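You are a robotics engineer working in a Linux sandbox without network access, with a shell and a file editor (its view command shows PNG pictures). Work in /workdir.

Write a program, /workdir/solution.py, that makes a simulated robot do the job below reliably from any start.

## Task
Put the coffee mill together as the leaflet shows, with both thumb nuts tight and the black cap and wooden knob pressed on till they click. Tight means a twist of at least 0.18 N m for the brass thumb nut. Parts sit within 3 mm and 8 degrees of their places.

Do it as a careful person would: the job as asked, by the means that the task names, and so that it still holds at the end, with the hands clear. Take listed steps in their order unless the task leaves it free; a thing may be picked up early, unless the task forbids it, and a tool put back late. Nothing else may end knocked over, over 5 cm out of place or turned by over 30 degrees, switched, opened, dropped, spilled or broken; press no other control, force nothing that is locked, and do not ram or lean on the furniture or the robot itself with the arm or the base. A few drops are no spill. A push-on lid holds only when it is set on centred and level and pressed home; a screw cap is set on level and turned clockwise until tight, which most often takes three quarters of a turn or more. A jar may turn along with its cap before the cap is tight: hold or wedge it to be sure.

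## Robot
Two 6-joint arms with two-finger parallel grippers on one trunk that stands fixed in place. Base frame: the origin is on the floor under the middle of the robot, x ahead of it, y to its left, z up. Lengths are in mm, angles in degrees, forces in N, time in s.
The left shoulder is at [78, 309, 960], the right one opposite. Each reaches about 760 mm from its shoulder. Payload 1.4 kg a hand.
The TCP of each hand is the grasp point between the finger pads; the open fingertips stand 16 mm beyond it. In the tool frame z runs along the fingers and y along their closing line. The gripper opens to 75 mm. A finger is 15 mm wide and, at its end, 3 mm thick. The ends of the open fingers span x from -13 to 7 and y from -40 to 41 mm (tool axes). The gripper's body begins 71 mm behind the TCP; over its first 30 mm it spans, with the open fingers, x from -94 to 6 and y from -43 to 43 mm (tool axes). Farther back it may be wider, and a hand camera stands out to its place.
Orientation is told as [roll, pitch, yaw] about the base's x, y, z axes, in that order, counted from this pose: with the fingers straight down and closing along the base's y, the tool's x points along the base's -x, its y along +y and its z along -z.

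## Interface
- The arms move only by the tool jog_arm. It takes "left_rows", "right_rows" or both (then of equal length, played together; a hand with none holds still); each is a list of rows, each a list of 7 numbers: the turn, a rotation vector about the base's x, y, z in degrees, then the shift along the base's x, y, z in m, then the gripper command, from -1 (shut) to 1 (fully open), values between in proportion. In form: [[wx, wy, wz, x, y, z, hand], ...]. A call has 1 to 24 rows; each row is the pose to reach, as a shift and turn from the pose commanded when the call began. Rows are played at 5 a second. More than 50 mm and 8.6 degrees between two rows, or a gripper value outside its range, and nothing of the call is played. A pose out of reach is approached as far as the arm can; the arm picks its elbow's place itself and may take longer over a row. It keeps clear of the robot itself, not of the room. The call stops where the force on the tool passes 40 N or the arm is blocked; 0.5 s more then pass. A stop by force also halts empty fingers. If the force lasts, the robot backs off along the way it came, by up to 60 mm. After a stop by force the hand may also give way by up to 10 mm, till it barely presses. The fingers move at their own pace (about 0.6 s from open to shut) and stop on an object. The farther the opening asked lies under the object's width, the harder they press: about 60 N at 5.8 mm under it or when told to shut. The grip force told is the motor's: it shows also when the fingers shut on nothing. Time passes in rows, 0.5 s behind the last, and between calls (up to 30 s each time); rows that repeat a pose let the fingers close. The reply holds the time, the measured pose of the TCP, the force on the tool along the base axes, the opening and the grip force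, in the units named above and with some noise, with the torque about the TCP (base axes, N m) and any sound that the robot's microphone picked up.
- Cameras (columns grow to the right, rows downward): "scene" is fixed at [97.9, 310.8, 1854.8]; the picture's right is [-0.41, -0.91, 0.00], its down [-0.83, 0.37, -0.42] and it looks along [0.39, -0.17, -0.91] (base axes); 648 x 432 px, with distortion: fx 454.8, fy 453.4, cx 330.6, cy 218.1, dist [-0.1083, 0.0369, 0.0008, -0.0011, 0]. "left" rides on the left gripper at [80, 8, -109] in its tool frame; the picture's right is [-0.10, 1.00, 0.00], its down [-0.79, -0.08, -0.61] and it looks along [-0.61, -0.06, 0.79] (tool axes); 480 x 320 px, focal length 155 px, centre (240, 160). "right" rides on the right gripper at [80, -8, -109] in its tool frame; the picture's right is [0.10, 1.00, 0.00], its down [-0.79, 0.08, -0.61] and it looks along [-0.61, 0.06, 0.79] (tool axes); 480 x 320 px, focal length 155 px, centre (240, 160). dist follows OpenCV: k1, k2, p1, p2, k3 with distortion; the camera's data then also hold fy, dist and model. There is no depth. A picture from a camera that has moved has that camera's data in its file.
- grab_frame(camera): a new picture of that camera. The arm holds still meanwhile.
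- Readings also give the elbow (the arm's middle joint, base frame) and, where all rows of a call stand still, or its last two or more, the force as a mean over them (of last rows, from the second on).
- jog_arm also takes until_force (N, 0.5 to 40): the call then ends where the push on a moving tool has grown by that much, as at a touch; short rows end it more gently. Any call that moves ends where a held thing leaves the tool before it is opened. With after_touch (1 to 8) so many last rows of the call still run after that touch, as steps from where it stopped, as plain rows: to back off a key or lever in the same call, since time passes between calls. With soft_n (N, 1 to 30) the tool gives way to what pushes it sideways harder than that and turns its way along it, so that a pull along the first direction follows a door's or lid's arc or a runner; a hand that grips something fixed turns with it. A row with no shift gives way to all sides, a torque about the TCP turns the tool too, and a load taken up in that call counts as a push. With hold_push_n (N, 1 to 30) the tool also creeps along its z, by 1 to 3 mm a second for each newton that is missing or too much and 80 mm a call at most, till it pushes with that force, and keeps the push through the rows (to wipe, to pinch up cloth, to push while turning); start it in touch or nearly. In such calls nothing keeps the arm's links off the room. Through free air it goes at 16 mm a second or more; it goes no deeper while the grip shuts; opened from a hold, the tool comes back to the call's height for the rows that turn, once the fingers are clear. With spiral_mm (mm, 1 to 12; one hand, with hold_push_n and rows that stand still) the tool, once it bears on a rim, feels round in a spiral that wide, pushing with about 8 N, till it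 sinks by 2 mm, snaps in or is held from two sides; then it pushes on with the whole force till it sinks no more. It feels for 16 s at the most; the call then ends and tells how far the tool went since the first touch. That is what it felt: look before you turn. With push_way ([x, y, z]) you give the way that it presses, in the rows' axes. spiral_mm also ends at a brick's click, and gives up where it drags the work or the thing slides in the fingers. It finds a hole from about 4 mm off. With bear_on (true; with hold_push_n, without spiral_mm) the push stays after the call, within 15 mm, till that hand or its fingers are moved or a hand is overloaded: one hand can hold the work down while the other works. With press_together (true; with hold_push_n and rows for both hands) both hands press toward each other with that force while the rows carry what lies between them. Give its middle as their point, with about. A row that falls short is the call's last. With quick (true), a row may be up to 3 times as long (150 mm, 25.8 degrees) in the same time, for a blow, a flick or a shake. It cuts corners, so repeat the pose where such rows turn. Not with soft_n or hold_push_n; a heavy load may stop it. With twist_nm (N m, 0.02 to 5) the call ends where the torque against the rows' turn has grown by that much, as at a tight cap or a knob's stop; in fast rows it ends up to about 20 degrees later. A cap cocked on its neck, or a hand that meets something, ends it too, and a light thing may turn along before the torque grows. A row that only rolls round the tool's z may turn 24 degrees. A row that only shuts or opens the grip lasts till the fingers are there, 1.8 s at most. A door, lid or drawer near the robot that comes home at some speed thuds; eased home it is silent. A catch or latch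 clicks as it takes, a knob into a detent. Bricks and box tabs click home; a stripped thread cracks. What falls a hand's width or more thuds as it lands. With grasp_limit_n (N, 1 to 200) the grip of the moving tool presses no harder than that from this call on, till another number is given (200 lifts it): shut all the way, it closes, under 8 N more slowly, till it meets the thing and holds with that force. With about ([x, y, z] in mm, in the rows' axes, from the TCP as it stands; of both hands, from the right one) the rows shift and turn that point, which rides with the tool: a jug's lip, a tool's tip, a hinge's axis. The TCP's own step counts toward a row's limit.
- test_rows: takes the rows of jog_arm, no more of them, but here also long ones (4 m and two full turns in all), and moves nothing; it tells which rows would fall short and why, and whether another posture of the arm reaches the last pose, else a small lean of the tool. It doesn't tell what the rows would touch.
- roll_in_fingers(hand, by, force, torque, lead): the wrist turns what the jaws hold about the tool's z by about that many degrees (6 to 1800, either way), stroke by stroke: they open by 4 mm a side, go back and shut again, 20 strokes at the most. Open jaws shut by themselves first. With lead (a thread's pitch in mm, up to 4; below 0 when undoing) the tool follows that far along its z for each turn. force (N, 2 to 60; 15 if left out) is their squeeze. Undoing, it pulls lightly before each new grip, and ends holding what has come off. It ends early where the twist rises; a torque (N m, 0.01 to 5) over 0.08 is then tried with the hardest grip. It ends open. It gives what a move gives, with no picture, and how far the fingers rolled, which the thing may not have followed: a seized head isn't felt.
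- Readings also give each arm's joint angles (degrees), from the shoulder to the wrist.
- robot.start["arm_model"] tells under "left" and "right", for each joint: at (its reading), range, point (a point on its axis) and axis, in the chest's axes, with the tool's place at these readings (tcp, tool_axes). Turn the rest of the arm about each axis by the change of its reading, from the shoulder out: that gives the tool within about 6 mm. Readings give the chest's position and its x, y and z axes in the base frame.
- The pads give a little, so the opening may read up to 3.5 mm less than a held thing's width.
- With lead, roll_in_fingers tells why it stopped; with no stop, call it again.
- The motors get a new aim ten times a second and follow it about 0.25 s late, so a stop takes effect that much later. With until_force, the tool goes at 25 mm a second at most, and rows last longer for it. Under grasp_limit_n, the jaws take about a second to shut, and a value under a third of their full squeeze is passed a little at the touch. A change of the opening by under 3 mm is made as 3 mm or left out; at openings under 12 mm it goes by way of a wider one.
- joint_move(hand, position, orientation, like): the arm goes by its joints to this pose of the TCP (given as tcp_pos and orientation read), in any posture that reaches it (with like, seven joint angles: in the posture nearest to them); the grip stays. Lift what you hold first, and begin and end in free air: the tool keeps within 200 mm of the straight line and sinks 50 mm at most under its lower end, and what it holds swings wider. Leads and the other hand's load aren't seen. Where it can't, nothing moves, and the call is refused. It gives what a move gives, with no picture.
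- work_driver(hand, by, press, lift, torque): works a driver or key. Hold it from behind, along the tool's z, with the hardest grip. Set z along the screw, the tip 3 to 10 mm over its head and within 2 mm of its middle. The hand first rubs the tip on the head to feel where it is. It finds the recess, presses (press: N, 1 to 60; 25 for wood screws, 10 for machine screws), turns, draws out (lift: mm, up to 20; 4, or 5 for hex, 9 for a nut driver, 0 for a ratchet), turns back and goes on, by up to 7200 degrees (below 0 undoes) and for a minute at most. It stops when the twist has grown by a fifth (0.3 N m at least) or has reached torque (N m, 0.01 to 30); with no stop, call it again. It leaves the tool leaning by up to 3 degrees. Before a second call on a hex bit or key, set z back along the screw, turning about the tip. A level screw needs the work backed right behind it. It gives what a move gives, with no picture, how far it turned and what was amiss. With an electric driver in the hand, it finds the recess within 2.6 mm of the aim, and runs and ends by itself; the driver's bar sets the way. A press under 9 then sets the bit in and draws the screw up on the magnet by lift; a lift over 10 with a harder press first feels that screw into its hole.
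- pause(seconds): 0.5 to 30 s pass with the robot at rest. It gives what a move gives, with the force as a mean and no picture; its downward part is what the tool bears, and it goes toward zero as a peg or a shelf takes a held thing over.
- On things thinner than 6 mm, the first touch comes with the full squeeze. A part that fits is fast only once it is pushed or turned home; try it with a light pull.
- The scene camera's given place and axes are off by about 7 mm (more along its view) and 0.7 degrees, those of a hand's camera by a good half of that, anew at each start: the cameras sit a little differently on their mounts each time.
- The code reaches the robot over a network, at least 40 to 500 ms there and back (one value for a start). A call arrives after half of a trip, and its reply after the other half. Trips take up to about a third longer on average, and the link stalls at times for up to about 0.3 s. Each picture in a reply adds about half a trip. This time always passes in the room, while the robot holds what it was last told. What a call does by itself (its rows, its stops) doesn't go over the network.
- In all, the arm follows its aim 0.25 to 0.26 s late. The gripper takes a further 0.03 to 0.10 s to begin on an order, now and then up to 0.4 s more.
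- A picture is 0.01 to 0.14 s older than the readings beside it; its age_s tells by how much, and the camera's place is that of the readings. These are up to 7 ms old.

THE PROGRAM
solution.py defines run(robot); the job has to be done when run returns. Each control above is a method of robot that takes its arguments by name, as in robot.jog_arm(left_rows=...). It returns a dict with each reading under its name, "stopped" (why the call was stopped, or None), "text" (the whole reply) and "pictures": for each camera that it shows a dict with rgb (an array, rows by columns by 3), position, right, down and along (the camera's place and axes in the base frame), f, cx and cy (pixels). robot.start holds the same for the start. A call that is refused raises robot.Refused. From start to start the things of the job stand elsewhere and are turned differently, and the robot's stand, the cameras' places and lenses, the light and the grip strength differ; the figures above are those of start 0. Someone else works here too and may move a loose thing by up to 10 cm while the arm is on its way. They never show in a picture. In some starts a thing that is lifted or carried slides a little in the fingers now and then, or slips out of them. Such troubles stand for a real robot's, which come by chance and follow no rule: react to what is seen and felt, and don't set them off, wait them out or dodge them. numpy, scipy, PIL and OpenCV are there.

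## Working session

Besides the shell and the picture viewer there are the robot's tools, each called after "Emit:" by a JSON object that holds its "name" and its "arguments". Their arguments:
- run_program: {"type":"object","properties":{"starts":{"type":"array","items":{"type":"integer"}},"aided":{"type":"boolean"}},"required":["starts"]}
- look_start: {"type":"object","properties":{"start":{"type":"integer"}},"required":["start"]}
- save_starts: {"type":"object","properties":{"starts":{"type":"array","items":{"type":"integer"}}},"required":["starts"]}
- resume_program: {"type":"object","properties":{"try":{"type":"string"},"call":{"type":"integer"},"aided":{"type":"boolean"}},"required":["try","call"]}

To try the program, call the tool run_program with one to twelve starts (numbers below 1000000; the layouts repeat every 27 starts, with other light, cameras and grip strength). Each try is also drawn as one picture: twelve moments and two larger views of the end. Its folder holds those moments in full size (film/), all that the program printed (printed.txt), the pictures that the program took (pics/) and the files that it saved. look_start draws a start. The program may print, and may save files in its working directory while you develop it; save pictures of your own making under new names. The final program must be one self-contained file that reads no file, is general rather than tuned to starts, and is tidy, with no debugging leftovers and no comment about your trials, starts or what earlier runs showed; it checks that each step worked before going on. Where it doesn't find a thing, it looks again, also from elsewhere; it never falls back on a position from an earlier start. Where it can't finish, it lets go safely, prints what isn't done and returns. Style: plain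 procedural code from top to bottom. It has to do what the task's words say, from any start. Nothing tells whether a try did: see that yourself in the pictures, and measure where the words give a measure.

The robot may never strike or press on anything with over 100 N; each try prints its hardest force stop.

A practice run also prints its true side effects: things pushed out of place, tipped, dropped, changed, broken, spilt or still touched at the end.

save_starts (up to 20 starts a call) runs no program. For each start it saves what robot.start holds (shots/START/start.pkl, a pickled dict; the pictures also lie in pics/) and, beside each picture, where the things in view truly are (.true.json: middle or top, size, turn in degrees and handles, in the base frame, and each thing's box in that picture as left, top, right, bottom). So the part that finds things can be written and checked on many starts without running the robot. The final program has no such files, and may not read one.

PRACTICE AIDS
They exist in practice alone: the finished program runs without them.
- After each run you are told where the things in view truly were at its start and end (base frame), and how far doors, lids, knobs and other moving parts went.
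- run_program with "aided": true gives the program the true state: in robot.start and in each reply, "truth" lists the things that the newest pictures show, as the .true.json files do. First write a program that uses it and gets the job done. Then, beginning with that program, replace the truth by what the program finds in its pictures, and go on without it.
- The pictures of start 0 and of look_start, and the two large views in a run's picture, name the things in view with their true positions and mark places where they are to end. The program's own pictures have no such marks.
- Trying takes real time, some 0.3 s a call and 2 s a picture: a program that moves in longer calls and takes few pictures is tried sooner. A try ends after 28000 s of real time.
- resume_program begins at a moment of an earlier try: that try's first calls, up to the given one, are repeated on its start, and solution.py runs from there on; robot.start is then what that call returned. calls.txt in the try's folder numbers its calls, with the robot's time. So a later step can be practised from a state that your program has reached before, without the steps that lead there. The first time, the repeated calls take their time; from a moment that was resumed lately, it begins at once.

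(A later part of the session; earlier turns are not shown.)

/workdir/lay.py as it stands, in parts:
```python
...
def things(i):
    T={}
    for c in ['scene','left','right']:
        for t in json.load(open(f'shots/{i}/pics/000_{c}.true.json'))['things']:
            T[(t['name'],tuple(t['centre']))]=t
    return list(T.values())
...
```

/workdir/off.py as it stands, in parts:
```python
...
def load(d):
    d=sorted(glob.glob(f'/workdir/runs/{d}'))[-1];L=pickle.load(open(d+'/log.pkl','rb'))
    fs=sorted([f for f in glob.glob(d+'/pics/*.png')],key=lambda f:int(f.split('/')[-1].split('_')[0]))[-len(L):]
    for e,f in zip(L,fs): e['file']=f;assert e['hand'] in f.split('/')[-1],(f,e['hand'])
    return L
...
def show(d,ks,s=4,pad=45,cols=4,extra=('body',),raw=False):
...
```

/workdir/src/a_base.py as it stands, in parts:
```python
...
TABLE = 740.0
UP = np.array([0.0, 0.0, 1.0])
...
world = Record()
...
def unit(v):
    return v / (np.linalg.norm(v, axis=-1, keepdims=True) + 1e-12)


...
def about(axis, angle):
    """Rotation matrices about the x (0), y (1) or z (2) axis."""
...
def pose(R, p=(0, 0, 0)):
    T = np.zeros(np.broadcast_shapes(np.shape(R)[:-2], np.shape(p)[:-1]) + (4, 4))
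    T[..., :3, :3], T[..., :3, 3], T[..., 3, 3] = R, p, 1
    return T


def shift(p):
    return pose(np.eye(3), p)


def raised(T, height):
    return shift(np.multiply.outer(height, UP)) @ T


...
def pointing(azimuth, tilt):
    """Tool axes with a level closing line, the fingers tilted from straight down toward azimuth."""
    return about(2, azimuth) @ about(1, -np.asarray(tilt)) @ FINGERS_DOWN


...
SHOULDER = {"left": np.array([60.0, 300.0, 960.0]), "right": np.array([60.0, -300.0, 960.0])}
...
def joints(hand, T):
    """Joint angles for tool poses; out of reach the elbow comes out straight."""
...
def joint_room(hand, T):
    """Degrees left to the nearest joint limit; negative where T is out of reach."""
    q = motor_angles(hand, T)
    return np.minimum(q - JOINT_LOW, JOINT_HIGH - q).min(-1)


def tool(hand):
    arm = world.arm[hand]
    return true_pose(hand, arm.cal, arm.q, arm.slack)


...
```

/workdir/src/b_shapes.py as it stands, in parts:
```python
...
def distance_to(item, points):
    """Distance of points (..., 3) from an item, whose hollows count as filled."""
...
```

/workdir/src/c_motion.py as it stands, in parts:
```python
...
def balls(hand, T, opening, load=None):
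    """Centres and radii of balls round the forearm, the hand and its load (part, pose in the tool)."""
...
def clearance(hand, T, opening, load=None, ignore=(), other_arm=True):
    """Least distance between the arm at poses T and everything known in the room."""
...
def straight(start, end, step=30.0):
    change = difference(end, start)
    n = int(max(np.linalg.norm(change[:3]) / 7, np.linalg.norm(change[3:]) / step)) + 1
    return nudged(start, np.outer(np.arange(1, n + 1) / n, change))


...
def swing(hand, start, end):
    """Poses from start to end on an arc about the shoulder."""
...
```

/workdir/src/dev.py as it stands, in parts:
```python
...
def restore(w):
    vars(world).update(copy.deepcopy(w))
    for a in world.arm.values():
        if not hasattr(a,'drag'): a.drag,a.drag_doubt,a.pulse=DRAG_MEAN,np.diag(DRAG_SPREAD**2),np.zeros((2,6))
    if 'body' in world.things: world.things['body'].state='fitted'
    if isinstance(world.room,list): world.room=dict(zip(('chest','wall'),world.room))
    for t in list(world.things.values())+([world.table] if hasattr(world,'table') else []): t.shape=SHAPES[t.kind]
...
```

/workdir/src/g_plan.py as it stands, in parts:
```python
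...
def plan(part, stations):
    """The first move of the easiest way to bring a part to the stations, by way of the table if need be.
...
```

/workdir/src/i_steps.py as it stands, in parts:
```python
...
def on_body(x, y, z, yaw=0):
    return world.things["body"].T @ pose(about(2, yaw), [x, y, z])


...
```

Emit:
{"name": "run_program", "arguments": {"starts": [0,4,6,7,8,10,11,12,14,15,16,17], "aided": true}}

```text
start 0: the program ran to its end; ended at 400 s after 179 calls; force stops 0; side effects: none; picture: runs/039_start0/film.png
truly, at the start (base frame, mm): grounds drawer middle [523.0, -332.0, 761.0], turned -16.0 degrees; ring burr middle [524.0, 345.0, 749.0], turned 86.0 degrees; burr spindle middle [683.0, 69.0, 806.0], turned -53.0 degrees; bean hopper middle [420.0, -49.0, 763.0], turned -48.0 degrees; brass bush middle [432.0, 346.0, 749.0], turned 161.0 degrees; hopper lid middle [545.0, 497.0, 752.0], turned 77.0 degrees; grind dial middle [452.0, 112.0, 749.0], turned 45.0 degrees; mill crank middle [567.0, -209.0, 755.0], turned -157.0 degrees; brass thumb nut middle [659.0, -200.0, 749.0], turned 104.0 degrees; brass thumb nut middle [539.0, -133.0, 749.0], turned 80.0 degrees; black spindle cap middle [477.0, 217.0, 750.0], turned -174.0 degrees; wooden crank knob middle [426.0, -208.0, 754.0], turned 67.0 degrees; leaflet middle [679.0, 456.0, 888.0], turned -93.0 degrees
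truly, at the end (base frame, mm): grounds drawer middle [409.0, 315.0, 771.0], turned -34.0 degrees; ring burr middle [524.0, 345.0, 749.0], turned 86.0 degrees; burr spindle middle [683.0, 69.0, 806.0], turned -53.0 degrees; bean hopper middle [420.0, -49.0, 763.0], turned -48.0 degrees; hopper lid middle [545.0, 497.0, 752.0], turned 77.0 degrees; grind dial middle [391.0, 235.0, 749.0], turned 54.0 degrees; mill crank middle [567.0, -209.0, 755.0], turned -157.0 degrees; brass thumb nut middle [659.0, -200.0, 749.0], turned 104.0 degrees; brass thumb nut middle [539.0, -133.0, 749.0], turned 80.0 degrees; black spindle cap middle [477.0, 217.0, 750.0], turned -174.0 degrees; wooden crank knob middle [426.0, -208.0, 754.0], turned 67.0 degrees; leaflet middle [679.0, 456.0, 888.0], turned -93.0 degrees

start 4: the program ran to its end; ended at 510 s after 260 calls; force stops 0; side effects: none; picture: runs/039_start4/film.png
truly, at the start (base frame, mm): grounds drawer middle [564.0, -211.0, 761.0], turned 31.0 degrees; ring burr middle [333.0, 119.0, 749.0], turned -169.0 degrees; burr spindle middle [408.0, 636.0, 806.0], turned 98.0 degrees; bean hopper middle [424.0, 153.0, 763.0], turned 91.0 degrees; brass bush middle [535.0, 439.0, 749.0], turned -170.0 degrees; hopper lid middle [450.0, 339.0, 752.0], turned 96.0 degrees; grind dial middle [461.0, 434.0, 749.0], turned 108.0 degrees; mill crank middle [564.0, -60.0, 755.0], turned 23.0 degrees; brass thumb nut middle [409.0, -26.0, 749.0], turned 147.0 degrees; brass thumb nut middle [357.0, -301.0, 749.0], turned -70.0 degrees; black spindle cap middle [390.0, 480.0, 750.0], turned 150.0 degrees; wooden crank knob middle [399.0, -202.0, 754.0], turned -75.0 degrees
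truly, at the end (base frame, mm): grounds drawer middle [521.0, 129.0, 771.0], turned -92.0 degrees; ring burr middle [537.0, 129.0, 809.0], turned 170.0 degrees; burr spindle middle [537.0, 129.0, 866.0], turned 37.0 degrees; bean hopper middle [417.0, 552.0, 763.0], turned 159.0 degrees; brass bush middle [535.0, 439.0, 749.0], turned -170.0 degrees; hopper lid middle [450.0, 339.0, 752.0], turned 96.0 degrees; grind dial middle [461.0, 434.0, 749.0], turned 108.0 degrees; mill crank middle [564.0, -60.0, 755.0], turned 23.0 degrees; brass thumb nut middle [409.0, -26.0, 749.0], turned 147.0 degrees; brass thumb nut middle [357.0, -301.0, 749.0], turned -70.0 degrees; black spindle cap middle [390.0, 480.0, 750.0], turned 150.0 degrees; wooden crank knob middle [399.0, -202.0, 754.0], turned -75.0 degrees; leaflet middle [629.0, 470.0, 888.0], turned -90.0 degrees

start 6: the program ran to its end; ended at 2050 s after 1228 calls; force stops 0; side effects: none; picture: runs/039_start6/film.png
truly, at the start (base frame, mm): grounds drawer middle [620.0, -215.0, 761.0], turned 9.0 degrees; ring burr middle [434.0, -50.0, 749.0], turned 147.0 degrees; bean hopper middle [556.0, -430.0, 763.0], turned -86.0 degrees; brass bush middle [525.0, 296.0, 749.0], turned 21.0 degrees; hopper lid middle [406.0, 384.0, 752.0], turned -116.0 degrees; grind dial middle [515.0, 468.0, 749.0], turned 172.0 degrees; mill crank middle [493.0, -218.0, 755.0], turned 135.0 degrees; brass thumb nut middle [376.0, -194.0, 749.0], turned -29.0 degrees; brass thumb nut middle [462.0, -438.0, 749.0], turned -151.0 degrees; black spindle cap middle [466.0, 169.0, 750.0], turned 163.0 degrees; wooden crank knob middle [366.0, -337.0, 754.0], turned -110.0 degrees; leaflet middle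 [631.0, 383.0, 888.0], turned -91.0 degrees
truly, at the end (base frame, mm): grounds drawer middle [525.0, 27.0, 771.0], turned -94.0 degrees; bean hopper middle [541.0, 26.0, 841.0], turned -94.0 degrees; hopper lid middle [540.0, 25.0, 870.0], turned -169.0 degrees; grind dial middle [540.0, 23.0, 891.0], turned 140.0 degrees; mill crank middle [534.0, -25.0, 912.0], turned -97.0 degrees; brass thumb nut middle [546.0, 100.0, 838.0], turned -28.0 degrees; brass thumb nut middle [537.0, -47.0, 838.0], turned -78.0 degrees; black spindle cap middle [539.0, 21.0, 931.0], turned 149.0 degrees; wooden crank knob middle [527.0, -74.0, 920.0], turned -173.0 degrees; leaflet middle [631.0, 383.0, 888.0], turned -91.0 degrees

start 7: the program ran to its end; ended at 2264 s after 1522 calls; force stops 0; side effects: none; picture: runs/039_start7/film.png
truly, at the start (base frame, mm): grounds drawer middle [447.0, -289.0, 761.0], turned 7.0 degrees; ring burr middle [352.0, 529.0, 749.0], turned 115.0 degrees; burr spindle middle [434.0, 341.0, 806.0], turned -14.0 degrees; bean hopper middle [563.0, -21.0, 763.0], turned 163.0 degrees; brass bush middle [425.0, 287.0, 749.0], turned -153.0 degrees; hopper lid middle [495.0, 425.0, 752.0], turned 75.0 degrees; grind dial middle [477.0, 102.0, 749.0], turned -133.0 degrees; mill crank middle [582.0, -172.0, 755.0], turned 22.0 degrees; brass thumb nut middle [569.0, -255.0, 749.0], turned -135.0 degrees; brass thumb nut middle [433.0, -135.0, 749.0], turned -72.0 degrees; black spindle cap middle [438.0, 575.0, 750.0], turned -32.0 degrees; wooden crank knob middle [414.0, -29.0, 754.0], turned -141.0 degrees; leaflet middle [652.0, 527.0, 888.0], turned -93.0 degrees
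truly, at the end (base frame, mm): grounds drawer middle [554.0, 172.0, 771.0], turned -90.0 degrees; bean hopper middle [570.0, 174.0, 841.0], turned 90.0 degrees; hopper lid middle [570.0, 173.0, 870.0], turned 29.0 degrees; grind dial middle [570.0, 173.0, 891.0], turned -98.0 degrees; mill crank middle [567.0, 126.0, 914.0], turned -94.0 degrees; brass thumb nut middle [570.0, 99.0, 838.0], turned -102.0 degrees; brass thumb nut middle [570.0, 247.0, 838.0], turned -62.0 degrees; black spindle cap middle [570.0, 173.0, 930.0], turned -93.0 degrees; wooden crank knob middle [564.0, 77.0, 925.0], turned 149.0 degrees

start 8: the program ran to its end; ended at 755 s after 295 calls; force stops 0; side effects: none; picture: runs/039_start8/film.png
truly, at the start (base frame, mm): grounds drawer middle [618.0, -213.0, 761.0], turned 97.0 degrees; ring burr middle [527.0, 169.0, 749.0], turned -17.0 degrees; burr spindle middle [543.0, 248.0, 806.0], turned 87.0 degrees; bean hopper middle [486.0, -338.0, 763.0], turned -178.0 degrees; brass bush middle [500.0, 469.0, 749.0], turned 60.0 degrees; hopper lid middle [420.0, 219.0, 752.0], turned 44.0 degrees; grind dial middle [452.0, 392.0, 749.0], turned -1.0 degrees; mill crank middle [560.0, -465.0, 755.0], turned -3.0 degrees; brass thumb nut middle [493.0, -141.0, 749.0], turned -137.0 degrees; brass thumb nut middle [475.0, -197.0, 749.0], turned -128.0 degrees; black spindle cap middle [527.0, 390.0, 750.0], turned -180.0 degrees; wooden crank knob middle [430.0, -96.0, 754.0], turned -35.0 degrees; leaflet middle [694.0, 367.0, 888.0], turned -97.0 degrees
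truly, at the end (base frame, mm): grounds drawer middle [589.0, 18.0, 771.0], turned 83.0 degrees; ring burr middle [527.0, 169.0, 749.0], turned -17.0 degrees; burr spindle middle [543.0, 248.0, 806.0], turned 87.0 degrees; bean hopper middle [486.0, -338.0, 763.0], turned -178.0 degrees; brass bush middle [500.0, 469.0, 749.0], turned 60.0 degrees; hopper lid middle [420.0, 219.0, 752.0], turned 44.0 degrees; grind dial middle [452.0, 392.0, 749.0], turned -1.0 degrees; mill crank middle [560.0, -465.0, 755.0], turned -3.0 degrees; brass thumb nut middle [493.0, -141.0, 749.0], turned -137.0 degrees; brass thumb nut middle [475.0, -197.0, 749.0], turned -128.0 degrees; black spindle cap middle [527.0, 390.0, 750.0], turned -180.0 degrees; leaflet middle [694.0, 367.0, 888.0], turned -97.0 degrees

start 10: the program ran to its end; ended at 871 s after 462 calls; force stops 0; side effects: none; picture: runs/039_start10/film.png
truly, at the start (base frame, mm): grounds drawer middle [547.0, -147.0, 761.0], turned 68.0 degrees; ring burr middle [469.0, 206.0, 749.0], turned -77.0 degrees; burr spindle middle [314.0, 370.0, 806.0], turned 140.0 degrees; bean hopper middle [343.0, 97.0, 763.0], turned -93.0 degrees; brass bush middle [474.0, 288.0, 749.0], turned -104.0 degrees; hopper lid middle [397.0, 466.0, 752.0], turned -177.0 degrees; grind dial middle [331.0, 275.0, 749.0], turned -169.0 degrees; mill crank middle [388.0, -277.0, 755.0], turned 0.0 degrees; brass thumb nut middle [367.0, -68.0, 749.0], turned -93.0 degrees; brass thumb nut middle [594.0, -411.0, 749.0], turned 31.0 degrees; black spindle cap middle [414.0, 313.0, 750.0], turned -134.0 degrees; wooden crank knob middle [363.0, -410.0, 754.0], turned -60.0 degrees
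truly, at the end (base frame, mm): grounds drawer middle [486.0, 25.0, 771.0], turned -89.0 degrees; bean hopper middle [482.0, 233.0, 775.0], turned -101.0 degrees; brass bush middle [474.0, 288.0, 750.0], turned -104.0 degrees; hopper lid middle [397.0, 466.0, 752.0], turned -177.0 degrees; grind dial middle [331.0, 275.0, 749.0], turned -169.0 degrees; mill crank middle [388.0, -277.0, 755.0], turned 0.0 degrees; brass thumb nut middle [367.0, -68.0, 749.0], turned -93.0 degrees; brass thumb nut middle [594.0, -411.0, 749.0], turned 31.0 degrees; black spindle cap middle [414.0, 313.0, 750.0], turned -134.0 degrees; wooden crank knob middle [363.0, -410.0, 754.0], turned -60.0 degrees; leaflet middle [578.0, 386.0, 888.0], turned -89.0 degrees

start 11: the program ran to its end; ended at 609 s after 359 calls; force stops 0; side effects: mill drawer is still touched; picture: runs/039_start11/film.png
truly, at the start (base frame, mm): grounds drawer middle [511.0, -353.0, 761.0], turned -105.0 degrees; ring burr middle [467.0, 448.0, 749.0], turned -16.0 degrees; burr spindle middle [465.0, 520.0, 806.0], turned 29.0 degrees; bean hopper middle [464.0, -80.0, 763.0], turned 179.0 degrees; brass bush middle [456.0, 363.0, 749.0], turned 61.0 degrees; hopper lid middle [410.0, 226.0, 752.0], turned -59.0 degrees; grind dial middle [395.0, 506.0, 749.0], turned 174.0 degrees; mill crank middle [600.0, -204.0, 755.0], turned -1.0 degrees; brass thumb nut middle [437.0, -215.0, 749.0], turned -178.0 degrees; brass thumb nut middle [378.0, 105.0, 749.0], turned 66.0 degrees; black spindle cap middle [385.0, 423.0, 750.0], turned -132.0 degrees; wooden crank knob middle [504.0, -227.0, 754.0], turned -78.0 degrees; leaflet middle [617.0, 429.0, 888.0], turned -94.0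 degrees
truly, at the end (base frame, mm): grounds drawer middle [433.0, 89.0, 773.0], turned -93.0 degrees; ring burr middle [467.0, 448.0, 749.0], turned -16.0 degrees; burr spindle middle [465.0, 520.0, 806.0], turned 29.0 degrees; bean hopper middle [464.0, -80.0, 763.0], turned 179.0 degrees; brass bush middle [456.0, 363.0, 749.0], turned 61.0 degrees; hopper lid middle [410.0, 226.0, 752.0], turned -59.0 degrees; grind dial middle [395.0, 506.0, 749.0], turned 174.0 degrees; mill crank middle [600.0, -204.0, 755.0], turned -1.0 degrees; brass thumb nut middle [367.0, 0.0, 749.0], turned 57.0 degrees; black spindle cap middle [385.0, 423.0, 750.0], turned -132.0 degrees; wooden crank knob middle [504.0, -227.0, 754.0], turned -78.0 degrees; leaflet middle [617.0, 429.0, 888.0], turned -94.0 degrees

start 12: the program ran to its end; ended at 1366 s after 979 calls; force stops 0; side effects: none; picture: runs/039_start12/film.png
truly, at the start (base frame, mm): grounds drawer middle [529.0, -423.0, 761.0], turned -60.0 degrees; ring burr middle [375.0, -98.0, 749.0], turned 45.0 degrees; burr spindle middle [381.0, 250.0, 806.0], turned 18.0 degrees; bean hopper middle [515.0, -245.0, 763.0], turned 168.0 degrees; brass bush middle [326.0, -4.0, 749.0], turned 9.0 degrees; hopper lid middle [386.0, 134.0, 752.0], turned -109.0 degrees; grind dial middle [414.0, 352.0, 749.0], turned 61.0 degrees; mill crank middle [350.0, -259.0, 755.0], turned -96.0 degrees; brass thumb nut middle [347.0, -473.0, 749.0], turned 3.0 degrees; brass thumb nut middle [424.0, -352.0, 749.0], turned -25.0 degrees; black spindle cap middle [304.0, 375.0, 750.0], turned 151.0 degrees; wooden crank knob middle [286.0, -91.0, 754.0], turned 134.0 degrees; leaflet middle [596.0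, 333.0, 888.0], turned -91.0 degrees; red tape gun middle [254.0, 764.0, 769.0], turned 9.0 degrees
truly, at the end (base frame, mm): grounds drawer middle [482.0, -10.0, 771.0], turned -90.0 degrees; bean hopper middle [498.0, -11.0, 841.0], turned -91.0 degrees; hopper lid middle [498.0, -12.0, 870.0], turned -123.0 degrees; grind dial middle [498.0, -13.0, 891.0], turned -37.0 degrees; mill crank middle [495.0, -61.0, 912.0], turned -95.0 degrees; brass thumb nut middle [500.0, 64.0, 838.0], turned 112.0 degrees; brass thumb nut middle [497.0, -84.0, 838.0], turned 34.0 degrees; black spindle cap middle [499.0, -15.0, 931.0], turned 151.0 degrees; wooden crank knob middle [490.0, -111.0, 920.0], turned 145.0 degrees; leaflet middle [596.0, 333.0, 888.0], turned -91.0 degrees; red tape gun middle [254.0, 764.0, 769.0], turned 9.0 degrees

start 14: the program ran to its end; ended at 532 s after 291 calls; force stops 0; side effects: mill hopper is still touched; picture: runs/039_start14/film.png
truly, at the start (base frame, mm): grounds drawer middle [432.0, -253.0, 761.0], turned -107.0 degrees; ring burr middle [458.0, 346.0, 749.0], turned -125.0 degrees; burr spindle middle [450.0, 449.0, 806.0], turned -18.0 degrees; bean hopper middle [335.0, 138.0, 763.0], turned -99.0 degrees; brass bush middle [457.0, 267.0, 749.0], turned 169.0 degrees; hopper lid middle [296.0, 305.0, 752.0], turned 75.0 degrees; grind dial middle [348.0, 618.0, 749.0], turned -101.0 degrees; mill crank middle [427.0, -132.0, 755.0], turned -165.0 degrees; brass thumb nut middle [546.0, -125.0, 749.0], turned 30.0 degrees; brass thumb nut middle [410.0, -15.0, 749.0], turned -39.0 degrees; black spindle cap middle [440.0, 515.0, 750.0], turned 54.0 degrees; wooden crank knob middle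 [564.0, -33.0, 754.0], turned 44.0 degrees; leaflet middle [582.0, 472.0, 888.0], turned -91.0 degrees
truly, at the end (base frame, mm): grounds drawer middle [486.0, 110.0, 771.0], turned -92.0 degrees; ring burr middle [501.0, 110.0, 809.0], turned 100.0 degrees; burr spindle middle [502.0, 110.0, 866.0], turned -52.0 degrees; bean hopper middle [298.0, -119.0, 791.0], turned -96.0 degrees; brass bush middle [457.0, 267.0, 749.0], turned 169.0 degrees; hopper lid middle [296.0, 305.0, 752.0], turned 75.0 degrees; grind dial middle [348.0, 618.0, 749.0], turned -101.0 degrees; mill crank middle [427.0, -132.0, 755.0], turned -165.0 degrees; brass thumb nut middle [546.0, -125.0, 749.0], turned 30.0 degrees; brass thumb nut middle [410.0, -15.0, 749.0], turned -39.0 degrees; black spindle cap middle [440.0, 515.0, 750.0], turned 54.0 degrees; wooden crank knob middle [564.0, -33.0, 754.0], turned 44.0 degrees

start 15: the program ran to its end; ended at 1976 s after 1181 calls; force stops 0; side effects: mill top on the floor; picture: runs/039_start15/film.png
truly, at the start (base frame, mm): grounds drawer middle [518.0, -258.0, 761.0], turned 76.0 degrees; ring burr middle [359.0, 257.0, 749.0], turned 153.0 degrees; burr spindle middle [442.0, 412.0, 806.0], turned 140.0 degrees; bean hopper middle [565.0, -69.0, 763.0], turned -16.0 degrees; brass bush middle [365.0, 588.0, 749.0], turned -126.0 degrees; hopper lid middle [334.0, 487.0, 752.0], turned -151.0 degrees; grind dial middle [434.0, 615.0, 749.0], turned 95.0 degrees; mill crank middle [363.0, 100.0, 755.0], turned 104.0 degrees; brass thumb nut middle [448.0, 40.0, 749.0], turned -91.0 degrees; brass thumb nut middle [375.0, -200.0, 749.0], turned -126.0 degrees; black spindle cap middle [356.0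, 387.0, 750.0], turned -179.0 degrees; wooden crank knob middle [395.0, -110.0, 754.0], turned 152.0 degrees; leaflet middle [559.0, 562.0, 888.0], turned -84.0 degrees
truly, at the end (base frame, mm): grounds drawer middle [486.0, 209.0, 771.0], turned -85.0 degrees; bean hopper middle [503.0, 210.0, 841.0], turned -84.0 degrees; hopper lid middle [503.0, 210.0, 870.0], turned 160.0 degrees; grind dial middle [503.0, 210.0, 891.0], turned 39.0 degrees; mill crank middle [512.0, 163.0, 913.0], turned -80.0 degrees; brass thumb nut middle [495.0, 284.0, 838.0], turned -108.0 degrees; brass thumb nut middle [509.0, 136.0, 838.0], turned -129.0 degrees; wooden crank knob middle [395.0, -110.0, 754.0], turned 152.0 degrees; leaflet middle [559.0, 562.0, 888.0], turned -84.0 degrees

start 16: the program ran to its end; ended at 513 s after 271 calls; force stops 1, the hardest at 40 N; side effects: none; picture: runs/039_start16/film.png
truly, at the start (base frame, mm): grounds drawer middle [482.0, -287.0, 761.0], turned 9.0 degrees; ring burr middle [491.0, 330.0, 749.0], turned 50.0 degrees; burr spindle middle [557.0, 559.0, 806.0], turned 134.0 degrees; bean hopper middle [459.0, -112.0, 763.0], turned -135.0 degrees; brass bush middle [486.0, 490.0, 749.0], turned 61.0 degrees; hopper lid middle [382.0, 407.0, 752.0], turned 54.0 degrees; grind dial middle [441.0, 251.0, 749.0], turned -46.0 degrees; mill crank middle [388.0, 117.0, 755.0], turned 34.0 degrees; brass thumb nut middle [353.0, -302.0, 749.0], turned 7.0 degrees; brass thumb nut middle [356.0, -374.0, 749.0], turned 107.0 degrees; black spindle cap middle [484.0, 554.0, 750.0], turned -31.0 degrees; wooden crank knob middle [285.0, 71.0, 754.0], turned -60.0 degrees; leaflet middle [652.0, 439.0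, 888.0], turned -96.0 degrees
truly, at the end (base frame, mm): grounds drawer middle [348.0, -303.0, 779.0], turned -156.0 degrees; ring burr middle [491.0, 330.0, 749.0], turned 50.0 degrees; burr spindle middle [557.0, 559.0, 806.0], turned 134.0 degrees; bean hopper middle [459.0, -112.0, 763.0], turned -135.0 degrees; brass bush middle [486.0, 490.0, 749.0], turned 61.0 degrees; hopper lid middle [382.0, 407.0, 752.0], turned 54.0 degrees; grind dial middle [441.0, 251.0, 749.0], turned -46.0 degrees; mill crank middle [362.0, -16.0, 755.0], turned -73.0 degrees; brass thumb nut middle [356.0, -374.0, 749.0], turned 107.0 degrees; black spindle cap middle [484.0, 554.0, 750.0], turned -31.0 degrees; wooden crank knob middle [285.0, 71.0, 754.0], turned -60.0 degrees; leaflet middle [652.0, 439.0, 888.0], turned -96.0 degrees

start 17: the program ran to its end; ended at 1157 s after 906 calls; force stops 0; side effects: none; picture: runs/039_start17/film.png
truly, at the start (base frame, mm): grounds drawer middle [599.0, -108.0, 761.0], turned -3.0 degrees; ring burr middle [345.0, 161.0, 749.0], turned -171.0 degrees; burr spindle middle [489.0, 572.0, 806.0], turned -66.0 degrees; bean hopper middle [498.0, -88.0, 763.0], turned -85.0 degrees; brass bush middle [494.0, 332.0, 749.0], turned 154.0 degrees; hopper lid middle [370.0, 324.0, 752.0], turned 43.0 degrees; grind dial middle [445.0, 68.0, 749.0], turned 83.0 degrees; mill crank middle [368.0, -229.0, 755.0], turned -95.0 degrees; brass thumb nut middle [381.0, 21.0, 749.0], turned -2.0 degrees; brass thumb nut middle [421.0, -260.0, 749.0], turned -39.0 degrees; black spindle cap middle [409.0, 540.0, 750.0], turned 149.0 degrees; wooden crank knob middle [551.0, -256.0, 754.0], turned -137.0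 degrees; leaflet middle [607.0, 491.0, 888.0], turned -89.0 degrees
truly, at the end (base frame, mm): grounds drawer middle [513.0, 144.0, 771.0], turned -92.0 degrees; burr spindle middle [530.0, 144.0, 866.0], turned -113.0 degrees; bean hopper middle [530.0, 145.0, 841.0], turned -92.0 degrees; brass bush middle [530.0, 144.0, 853.0], turned 143.0 degrees; hopper lid middle [543.0, 140.0, 902.0], turned 65.0 degrees; grind dial middle [445.0, 68.0, 749.0], turned 83.0 degrees; mill crank middle [368.0, -229.0, 755.0], turned -95.0 degrees; brass thumb nut middle [532.0, 219.0, 838.0], turned -10.0 degrees; brass thumb nut middle [527.0, 71.0, 838.0], turned -4.0 degrees; black spindle cap middle [409.0, 540.0, 750.0], turned 149.0 degrees; wooden crank knob middle [551.0, -256.0, 754.0], turned -137.0 degrees; leaflet middle [607.0, 491.0, 888.0], turned -89.0 degrees
```

```bash
cd /workdir && cat > s.sh <<'E'
#!/bin/bash
for d in /workdir/runs/$1*; do echo "== $(basename $d): $(grep MARK $d/out.txt | tail -1) $(grep ^END $d/out.txt)"; grep "^[a-z ]*: \|Error\|KEY.*heard" $d/out.txt | sed 's/  */ /g' | cut -c1-${2:-120} | uniq -c | sed 's/  */ /'; done
E
chmod +x s.sh; ./s.sh 039
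```

```text
== 039_start0: MARK survey 56 END 351 41
 1 drawer: the drawer does not go in
 1 drawer: the drawer is no longer where it was
 1 drawer: not found: drawer
== 039_start10: MARK spindl 316 END 665 71
 1 drawer: the right arm was stopped: stopped in row 5 (right hand): the held thing left the tool; the commanded pose is no
 1 drawer: the right arm was stopped: stopped in row 4 (right hand): the held thing left the tool; the commanded pose is no
 1 spindle: the fingers missed the spindle
 1 hopper: the right arm has no clear way
 4 hopper: the hopper is no longer where it was
 1 hopper: the left arm was stopped: row 1 (row 1: the arm would meet the robot's body; short by 3.0 mm and 0.0 degrees)
 1  try: _play(hand,commands,**o)
== 039_start11: MARK survey 60 END 591 36
 8 drawer: the drawer does not go in
== 039_start12: MARK knob 976 END 1884 65
 1 left nut: the left nut is not seen in the fingers
 1 bush: the bush is not home yet
 1  KEY 893 heard snap
 1  KEY 966 heard snap
== 039_start14: MARK spindl 270 END 464 36
 1 drawer: the drawer does not go in
 1 hopper: the left arm has no clear way
== 039_start15: MARK crank 977 END 2469 73
 1 bush: the bush is not home yet
 5 crank: the crank is not home yet
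 1  KEY 1153 heard thud, thud
 1 cap: the cap is not home yet
 1 cap: the fingers missed the cap
 1 cap: the cap is not seen at its place
 1 cap: the left arm was stopped: row 13 (row 13: the arm would meet the robot's body; short by 15.0 mm and 2.0 degrees)
 1  try: _play(hand,commands,**o)
== 039_start16: MARK survey 60 END 464 44
 2 drawer: the drawer does not go in
 1 drawer: the left arm was stopped: stopped in row 11 (left hand): the force on the tool passed its limit at 40 N (the rea
 1 drawer: the drawer is no longer where it was
 1 drawer: the right arm was stopped: row 12 (row 12: the arm would meet the robot's body; short by 3.0 mm and 1.0 degrees)
 1  try: _play(hand,commands,**o)
== 039_start17: MARK bush 804 END 1434 62
 1 drawer: the drawer does not go in
 1 left nut: the left nut is no longer where it was
 1 bush: the bush does not go on
 1 lid: the left arm was stopped: row 7 (row 7: joint 4 at its end (1 is at the shoulder); short by 6.0 mm and 1.0 degrees)
 1 lid: the lid is no longer where it was
 1 lid: the left arm was stopped: row 12 (row 12: the arm would meet the robot's body; short by 4.0 mm and 1.0 degrees)
 1  try: _play(hand,commands,**o)
== 039_start4: MARK spindl 259 END 461 40
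 8 hopper: the left arm has no clear way
== 039_start6: MARK cap 851 END 3651 76
 2 bush: the bush is not home yet
 1  KEY 843 heard snap
 1  KEY 907 heard snap
 8 knob: the knob is not home yet
== 039_start7: MARK cap 1318 END 3041 82
 1 drawer: the drawer does not go in
 1 bush: the bush does not go on
 1 bush: the bush is not home yet
 1  KEY 1310 heard snap
 1 knob: the knob is no longer where it was
 1  KEY 1489 heard snap
 1 knob: the knob is not home yet
 1 knob: the fingers missed the knob
 1  try: _play(hand,commands,**o)
== 039_start8: MARK survey 56 END 521 35
 1 drawer: the drawer has slid too far in the fingers
 7 drawer: the drawer is not home
```

```bash
cd /workdir && f(){ grep -v "recheck\|settled" runs/039_start$1/out.txt | sed 's/  */ /g' | cut -c1-135 | sed -n "$2"; echo; }; f 0 '2,32p'; f 11 '/plan drawer .* True/,+13p' | head -15
```

```text
lid 1.14 hopper 0.96 drawer 0.61 crank 1.02 dial 0.96 ring 0.91 knob 0.80 spindle 0.72 cap 0.87 left nu 1.11 right n 1.09 bush 0.87
 clear dial left
 width 22.9 60.4
 in hand 0.53 0.53 91 [ 0.18 -0.49 -0.03 -0.67 0.02 0.33] arm [-0.13 0.09 0.49] [0]
 in hand 0.53 0.53 91 [ 0.14 -0.32 -0.03 -0.13 0.04 0.46] arm [ 0.02 -0.09 0.61] [0]
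 down [-0.15 -0.28 0.24 1.25 0.24 -0.69]
 plan drawer right True 0.48 0.98 0.4738604821347698 [-18.74 56.36 77.48 51.93 54.79 97.06] [ 50.68 63.95 64.04 10.44 -39.94 -35.89]
 width 55.3 59.9
 in hand 0.59 0.59 115 [-0.04 1.02 0.41 0.27 0.29 0.47] arm [-0.33 0.1 -0.33] [0]
 in hand 0.54 0.54 115 [-0.08 0.28 -0.28 0.15 0.15 -0.02] arm [-1.38 2.31 0.28] [0.66]
 drawer [ -0.75 0.62 0.44 -96.96 0.84 36.74]
 in hand 0.57 0.57 115 [-0.06 -0.93 -0.13 -0.65 -0. -0.53] arm [1.27 0.23 0.27] [0.67]
 drawer [ -0.23 -1.05 -0.67 -99.68 -2.3 14.1 ]
 in hand 0.59 0.59 115 [-0.06 -0.45 0.05 -0.23 0.03 -0.32] arm [ 0.44 0.45 -0.2 ] [0.67]
 drawer [ -0.31 -0.87 -0.31 -92.52 0.5 12.22]
 in hand 0.61 0.61 116 [-0.12 -0.08 0.1 -0. 0.08 -0.17] arm [-0.9 1.44 0.37] [0.69]
 drawer [ -2.47 0.75 0.11 -86.95 0.6 11.75]
 in hand 0.60 0.60 116 [-0.01 -2.01 1.07 -1.11 0.19 -0.25] arm [-3.19 2.12 1.36] [0.66]
 drawer [ -4.05 1.86 -0.86 -87.09 0.67 12.48]
drawer: the drawer does not go in
 TROUBLE at 103 install [([484.0, 106.0, 774.0], -93.0, 4, 10.0)]
 in hand 0.64 0.64 114 [ 0.34 -0.5 0.18 -0.49 -0.03 0.57] arm [-0.24 0.05 -0.35] [0]
 down [ 2.64 -1.47 -0.23 4.32 10.28 16.69]
 plan drawer right True 0.47 0.96 0.4738604821347698 [61.44 80.32 36.22 8.48 -1.82 -1.28] [ 50.68 63.95 64.04 10.44 -39.94 -35.89]
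drawer: the drawer is no longer where it was
 TROUBLE at 113 pick [([409.0, 315.0, 771.0], -34.0, 19, -6.0)]
drawer: not found: drawer
 TROUBLE at 179 install [([409.0, 315.0, 771.0], -34.0, 19, -6.0)]
Traceback (most recent call last):
 File "solution.py", line 1910, in run
 assemble()

 plan drawer right True 0.47 0.99 0.4661623832215978 [ -3.81 33.72 136.13 -44.27 -9.6 -6.8 ] [ 51.62 55.91 80.11 3.44 -41. -37.49]
 width 55.3 56.7
 in hand 0.57 0.57 120 [-0.37 0.7 0.19 0.15 0.43 0.28] arm [-0.33 -0.05 0.33] [0]
 in hand 0.53 0.53 120 [-0.04 0.58 -0.42 0.61 0.2 -0.11] arm [-2.04 1.7 0.35] [0.62]
 drawer [ -0.46 0.42 -0.06 -98.8 2.03 43.63]
 in hand 0.60 0.60 120 [ 0.02 -0.76 -0.17 -0.55 0.03 -0.71] arm [-0.38 -0.6 0.15] [0.66]
 drawer [ -0.63 -0.92 -0.56 -101.91 -1.06 16.01]
 in hand 0.64 0.64 120 [ 0.04 -0.33 0.03 -0.18 -0.03 -0.36] arm [-0.94 0.23 -0.21] [0.66]
 drawer [ 0.14 -0.79 -0.43 -91.12 4.14 14.87]
 in hand 0.61 0.61 120 [ 0.08 -0.13 0.03 -0.07 -0.09 -0.19] arm [-2.7 1.04 0.47] [0.65]
 drawer [ -1.82 1.04 1.93 -86.63 7.93 11.26]
 in hand 0.57 0.57 139 [-0.19 -4.54 1.36 -2.81 0.1 -0.84] arm [-4.9 2.21 1.21] [0.63]
 drawer [ -4.11 0.82 3.01 -86.78 6.59 12.04]
drawer: the drawer does not go in
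 plan drawer right True 0.47 0.98 0.4661623832215978 [57.52 73.76 49.62 2.14 9.11 6.44] [ 51.62 55.91 80.11 3.44 -41. -37.49]
```

```bash
cd /workdir && cat > g.sh <<'E'
#!/bin/bash
grep -v "${3:-recheck\|settled}" /workdir/runs/$1/out.txt | sed 's/  */ /g;s/ arm \[.*//;s/\[ /[/g;s/\.0,/,/g' | cut -c1-${W:-140} | sed -n "$2"; echo
E
chmod +x g.sh; ./g.sh 039_start4 '/clear hopper/,+4p;/MARK spindl/,+3p'; ./g.sh 039_start14 '/MARK spindl/,+6p'; ./g.sh 039_start10 '/MARK survey/,/MARK drawer/p;/plan spindle/,+6p;/MARK spindl/,+22p' "settled\|recheck 0.[4-9]"
```

```text
 clear hopper left
 width 4.3 56.5
 in hand 0.28 0.39 408 [1.6 1.49 2.82 -3.61 -1.16 6.13]
 in hand 0.53 0.53 405 [2.96 -0.85 0.8 -0.88 -1.92 0.34]
 down [0.39 -0.08 -0.13 0.71 2.03 -0.23]
MARK spindl 259
 plan hopper left True 0.87 0.99 0.923570394485589 [42.04 29.92 136.55 -41.44 -1.91 -1.35] [-10.31 28.64 110.85 -12.7 -16.7 -12.13]
hopper: the left arm has no clear way
 TROUBLE at 260 pick [([417, 552, 763.0], 159, 0, 0.0)]

MARK spindl 270
 plan hopper left True 0.84 0.99 0.9324547754492842 [-65.58 36.67 122.31 -33.96 1.75 1.23] [-17.39 22.41 118.29 -5.62 -35.9 -30.45]
 width 3.7 52.1
 in hand 0.15 0.36 328 [-2.96 -0.02 -2.17 2.77 -0.32 7.36]
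hopper: the left arm has no clear way
 TROUBLE at 290 set_on [([301, -126, 787.0], -96, 6, 15.0)]
k (most recent call last):

MARK survey 59
lid 1.02 hopper 0.93 drawer 0.71 crank 0.89 dial 1.06 ring 0.89 knob 0.89 spindle 1.00 cap 0.93 left nu 1.05 right n 0.90 bush 0.90
 clear hopper right
 width 3.6 52.0
 in hand 0.32 0.49 406 [-3.22 -0.03 -4.2 -5.2 2.16 6.05]
 KEY 71 stopped in row 5 (right hand) the held thing left the tool; the commanded pose is now the measured one
drawer: the right arm was stopped: stopped in row 5 (right hand): the held thing left the tool; the commanded pose is now the measured one
 TROUBLE at 72 play [([547, -147, 761.0], 68, 0, 0.0)]
 FOUND hopper [325.61 110.52 740.14] [351.68 96.98 846.53]
 clear hopper right
 width 4.0 51.8
 in hand 0.29 0.56 404 [-3.85 -0.44 -3.57 -4.73 2.39 4.98]
 KEY 103 stopped in row 4 (right hand) the held thing left the tool; the commanded pose is now the measured one
drawer: the right arm was stopped: stopped in row 4 (right hand): the held thing left the tool; the commanded pose is now the measured one
 TROUBLE at 104 play [([547, -147, 761.0], 68, 0, 0.0)]
 FOUND hopper [269.6 105.8 740.39] [336.12 107.48 859.71]
 plan drawer right False 0.12 0.93 0.45850556594436725 [6.98 53.91 77.85 21.52 41.49 52.76] [19.83 29.07 128.59 -18.68 -27.51 -27.98]
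 width 9.7 52.0
 in hand 0.47 0.47 272 [0.34 1.95 -0.51 -0.3 -0.37 0.42]
 in hand 0.52 0.52 271 [0.23 -0.48 0.38 -0.28 -0.12 -0.11]
 down [0.07 -0.62 -0.11 2.19 -0.16 2.05]
 plan drawer right True 0.46 0.95 0.45850556594436725 [-1.27 40.17 111.63 5.14 51.44 61.42] [50.34 43.15 106.61 -12.8 -38.29 -33.56]
 width 55.3 51.7
 in hand 0.46 0.46 117 [-0.12 1.92 0.28 1.25 -0.07 0.6 ]
 in hand 0.47 0.47 116 [-0.29 1.54 -0.5 0.75 0. 0.49]
 drawer [-0.79 1.65 0.38 -99.05 -6.24 42.58]
 in hand 0.49 0.49 117 [0.17 -1.9 -0.11 -1.41 -0.01 -1.18]
 drawer [-0.24 -1.83 -0.16 -103.75 -5.05 16.15]
 in hand 0.53 0.53 118 [-0.04 -0.45 -0.21 -0.23 0.08 -0.48]
 drawer [-0.16 -0.89 0.06 -93.17 -1.58 14.03]
 in hand 0.56 0.56 118 [-0.02 -0.24 0.27 0.04 -0.06 -0.25]
 drawer [-0.23 -0.13 -0.01 -67.6 -1.97 11.36]
 in hand 0.68 0.68 119 [0.09 0.03 0.12 0.2 -0.1 -0.17]
 drawer [-0.11 -0.21 -0.21 -32.87 -0.83 9.99]
 tip 0.9275898045489891 [50.7 52.32 78.58 27.5 -24.21 13.98]
 push 0.41 [0.14 -0.87 -0.12 -25.2 -0.65 0.24] [([460, 25, 771.0], -90, 0, 10.0)]
 push 0.55 [-0.01 0.5 1.66 -0.98 -0.07 0.33] [([486, 25, 771.0], -89, 0, 10.0)]
MARK drawer 176
 plan spindle left True 0.97 0.99 0.9895632648555701 [16.18 -3.13 139.11 24.04 0.83 2.26] [-31.15 51.75 46.2 62.07 0.8 2.19]
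 width 11.2 51.9
spindle: the fingers missed the spindle
 TROUBLE at 254 fetch [([314, 370, 806.0], 140, 0, 0.0)]
 plan spindle left True 0.97 0.99 0.9895632648555701 [16.35 -2.93 138.8 24.17 0.71 1.58] [-31.15 51.75 46.2 62.07 0.8 2.19]
 width 10.8 52.2
 in hand 0.53 0.55 74 [-0.28 1.58 0.29 1.73 -1.55 -5.88]
MARK spindl 316
 plan hopper right True 0.87 0.99 0.9120236877655854 [59.48 30.97 134.09 -39.9 -5.14 -3.62] [28.43 37.33 96.16 -6.28 18.47 13.52]
 width 4.0 51.7
 in hand 0.24 0.39 335 [0.08 0.32 -3.45 1.03 -2.07 5.16]
hopper: the right arm has no clear way
 TROUBLE at 327 set_on [([266, 96, 791.0], -88, 5, 20.0)]
 in hand 0.40 0.40 331 [0.76 -0.43 -0.39 -0.4 -0.36 -0.92]
 down [1.87 -0.75 0.29 2.09 7.39 13.11]
 plan hopper right True 0.89 0.94 0.9120236877655854 [52.65 71.15 50.79 4.98 -17.28 -12.59] [30.62 35.01 100.63 -10.18 8.63 6.1 ]
 recheck 0.28 297 [-0.68 7.97 -4.95 -0. ]
 recheck 0.18 345 [-1.11 -7.11 2.11 0.45]
hopper: the hopper is no longer where it was
 TROUBLE at 339 pick [([482, 233, 775.0], -101, 8, -1.0)]
 FOUND hopper [488.56 237.95 740.34] [491.2 239.73 740.02]
 plan hopper right True 0.89 0.94 0.9120236877655854 [53.69 71.64 49.14 8.52 -25.1 -19.16] [30.62 35.01 100.63 -10.18 8.63 6.1 ]
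 recheck 0.27 297 [1.28 5.19 1.38 -0.3 ]
 recheck 0.23 331 [-1.38 0.71 8.69 0.37]
hopper: the hopper is no longer where it was
 TROUBLE at 378 pick [([482, 233, 775.0], -101, 8, -1.0)]
 FOUND hopper [488.75 244.32 740.46] [493.75 239.33 740.04]
 plan hopper right True 0.89 0.94 0.9120236877655854 [54.34 74.07 44.01 11.86 -26.69 -20.63] [30.62 35.01 100.63 -10.18 8.63 6.1 ]
 recheck 0.26 304 [1.79 4.98 -5.67 -0.63]
 recheck 0.24 337 [-0.83 0.06 7.81 0.94]
```

```bash
cd /workdir && cat >> off.py <<'E'

P=builtins.print
def why(hand,end):
    arm,start=world.arm[hand],tool(hand);opening=max(arm.opening,arm.width);ends=np.array([start,end])
    at=clearance(hand,ends,opening,arm.load);P('ends',at,joint_room(hand,ends),joints(hand,ends))
    for inward,height in product((0,50,110),(0,900,980,1060)):
        vias=[]
        for T in ends:
            out=(T[:3,3]-SHOULDER[hand])*[1,1,0];back=np.clip(np.linalg.norm(out)-280,0,inward)
            vias.append(shift(max(height-T[2,3],0)*UP-back*unit(out))@T)
        path=np.concatenate([straight(start,vias[0]),swing(hand,*vias),straight(vias[1],end)])
        fe=np.linalg.norm(path[:,None,:3,3]-ends[:,:3,3],axis=2);need=np.minimum((at-2+0.12*fe).min(1),22)
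        c=clearance(hand,path,opening,arm.load);k=np.argmin(c-need);ce,r=balls(hand,path[k],opening,arm.load)
        g={n:(distance_to(t,ce)-r) for n,t in {**world.things,**world.room}.items() if getattr(t,'state','')!='held'};g['table']=ce[:,2]-TABLE-r
        n=min(g,key=lambda n:g[n].min());jr=joint_room(hand,path)
        P(inward,height,'room %.0f at %d'%(jr.min(),jr.argmin()),'k',k,len(path),'c %.0f need %.0f'%(c[k],need[k]),n,'%.0f'%g[n].min(),g[n].argmin(),len(r))
E
cat > t1.py <<'E'
from off import *
restore(pickle.load(open('runs/039_start4/w_spindl.pkl','rb')))
seat=on_body(0,0,78,90);part=world.things['hopper'];m=plan(part,raised(seat,np.linspace(0,136,4)))
world.arm['right'].q=joints('right',pose(pointing(-25,10),SHOULDER['right']+about(2,-25)@[250,0,30]));world.arm['left'].opening=19
why('left',raised(part.T@m.grasp,90))
L=load('039_start10');ks=[k for k,e in enumerate(L) if e.get('items') and e['items'][0].name=='hopper'];P([(k,L[k]['n']) for k in ks][:14])
show(L,[ks[2],ks[3],ks[7],ks[11]],s=3,pad=52,cols=4)
E
python t1.py
```

```text
ends [16.84 26.89] [15.04 35.01] [[-18.72  64.61  26.19  68.44  -0.74  -1.52]
 [ 42.04  12.08 132.08 -19.14  -1.91  -1.35]]
0 0 room 15 at 0 k 4 20 c -8 need 22 leaflet -2 20 67
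0 900 room 10 at 0 k 4 20 c -4 need 22 leaflet 2 20 67
0 980 room -4 at 0 k 25 26 c 27 need 22 leaflet 33 62 67
0 1060 room -4 at 5 k 29 30 c 27 need 22 leaflet 33 62 67
50 0 room 23 at 19 k 2 22 c 1 need 22 spindle 1 36 67
50 900 room 26 at 19 k 2 22 c 6 need 22 spindle 6 33 67
50 980 room 14 at 3 k 1 26 c 17 need 21 spindle 17 26 67
50 1060 room -7 at 5 k 0 31 c 20 need 18 spindle 20 32 67
110 0 room 11 at 21 k 21 26 c -4 need 22 chest -4 61 67
110 900 room 14 at 21 k 21 26 c -4 need 22 chest -4 61 67
110 980 room 25 at 4 k 0 28 c 11 need 18 spindle 11 32 67
110 1060 room 2 at 6 k 1 33 c 17 need 22 spindle 17 23 67
[(24, 62), (25, 64), (26, 66), (27, 70), (36, 94), (37, 96), (38, 98), (39, 102), (121, 319), (122, 321), (123, 323), (124, 327), (125, 330), (126, 337)]
```

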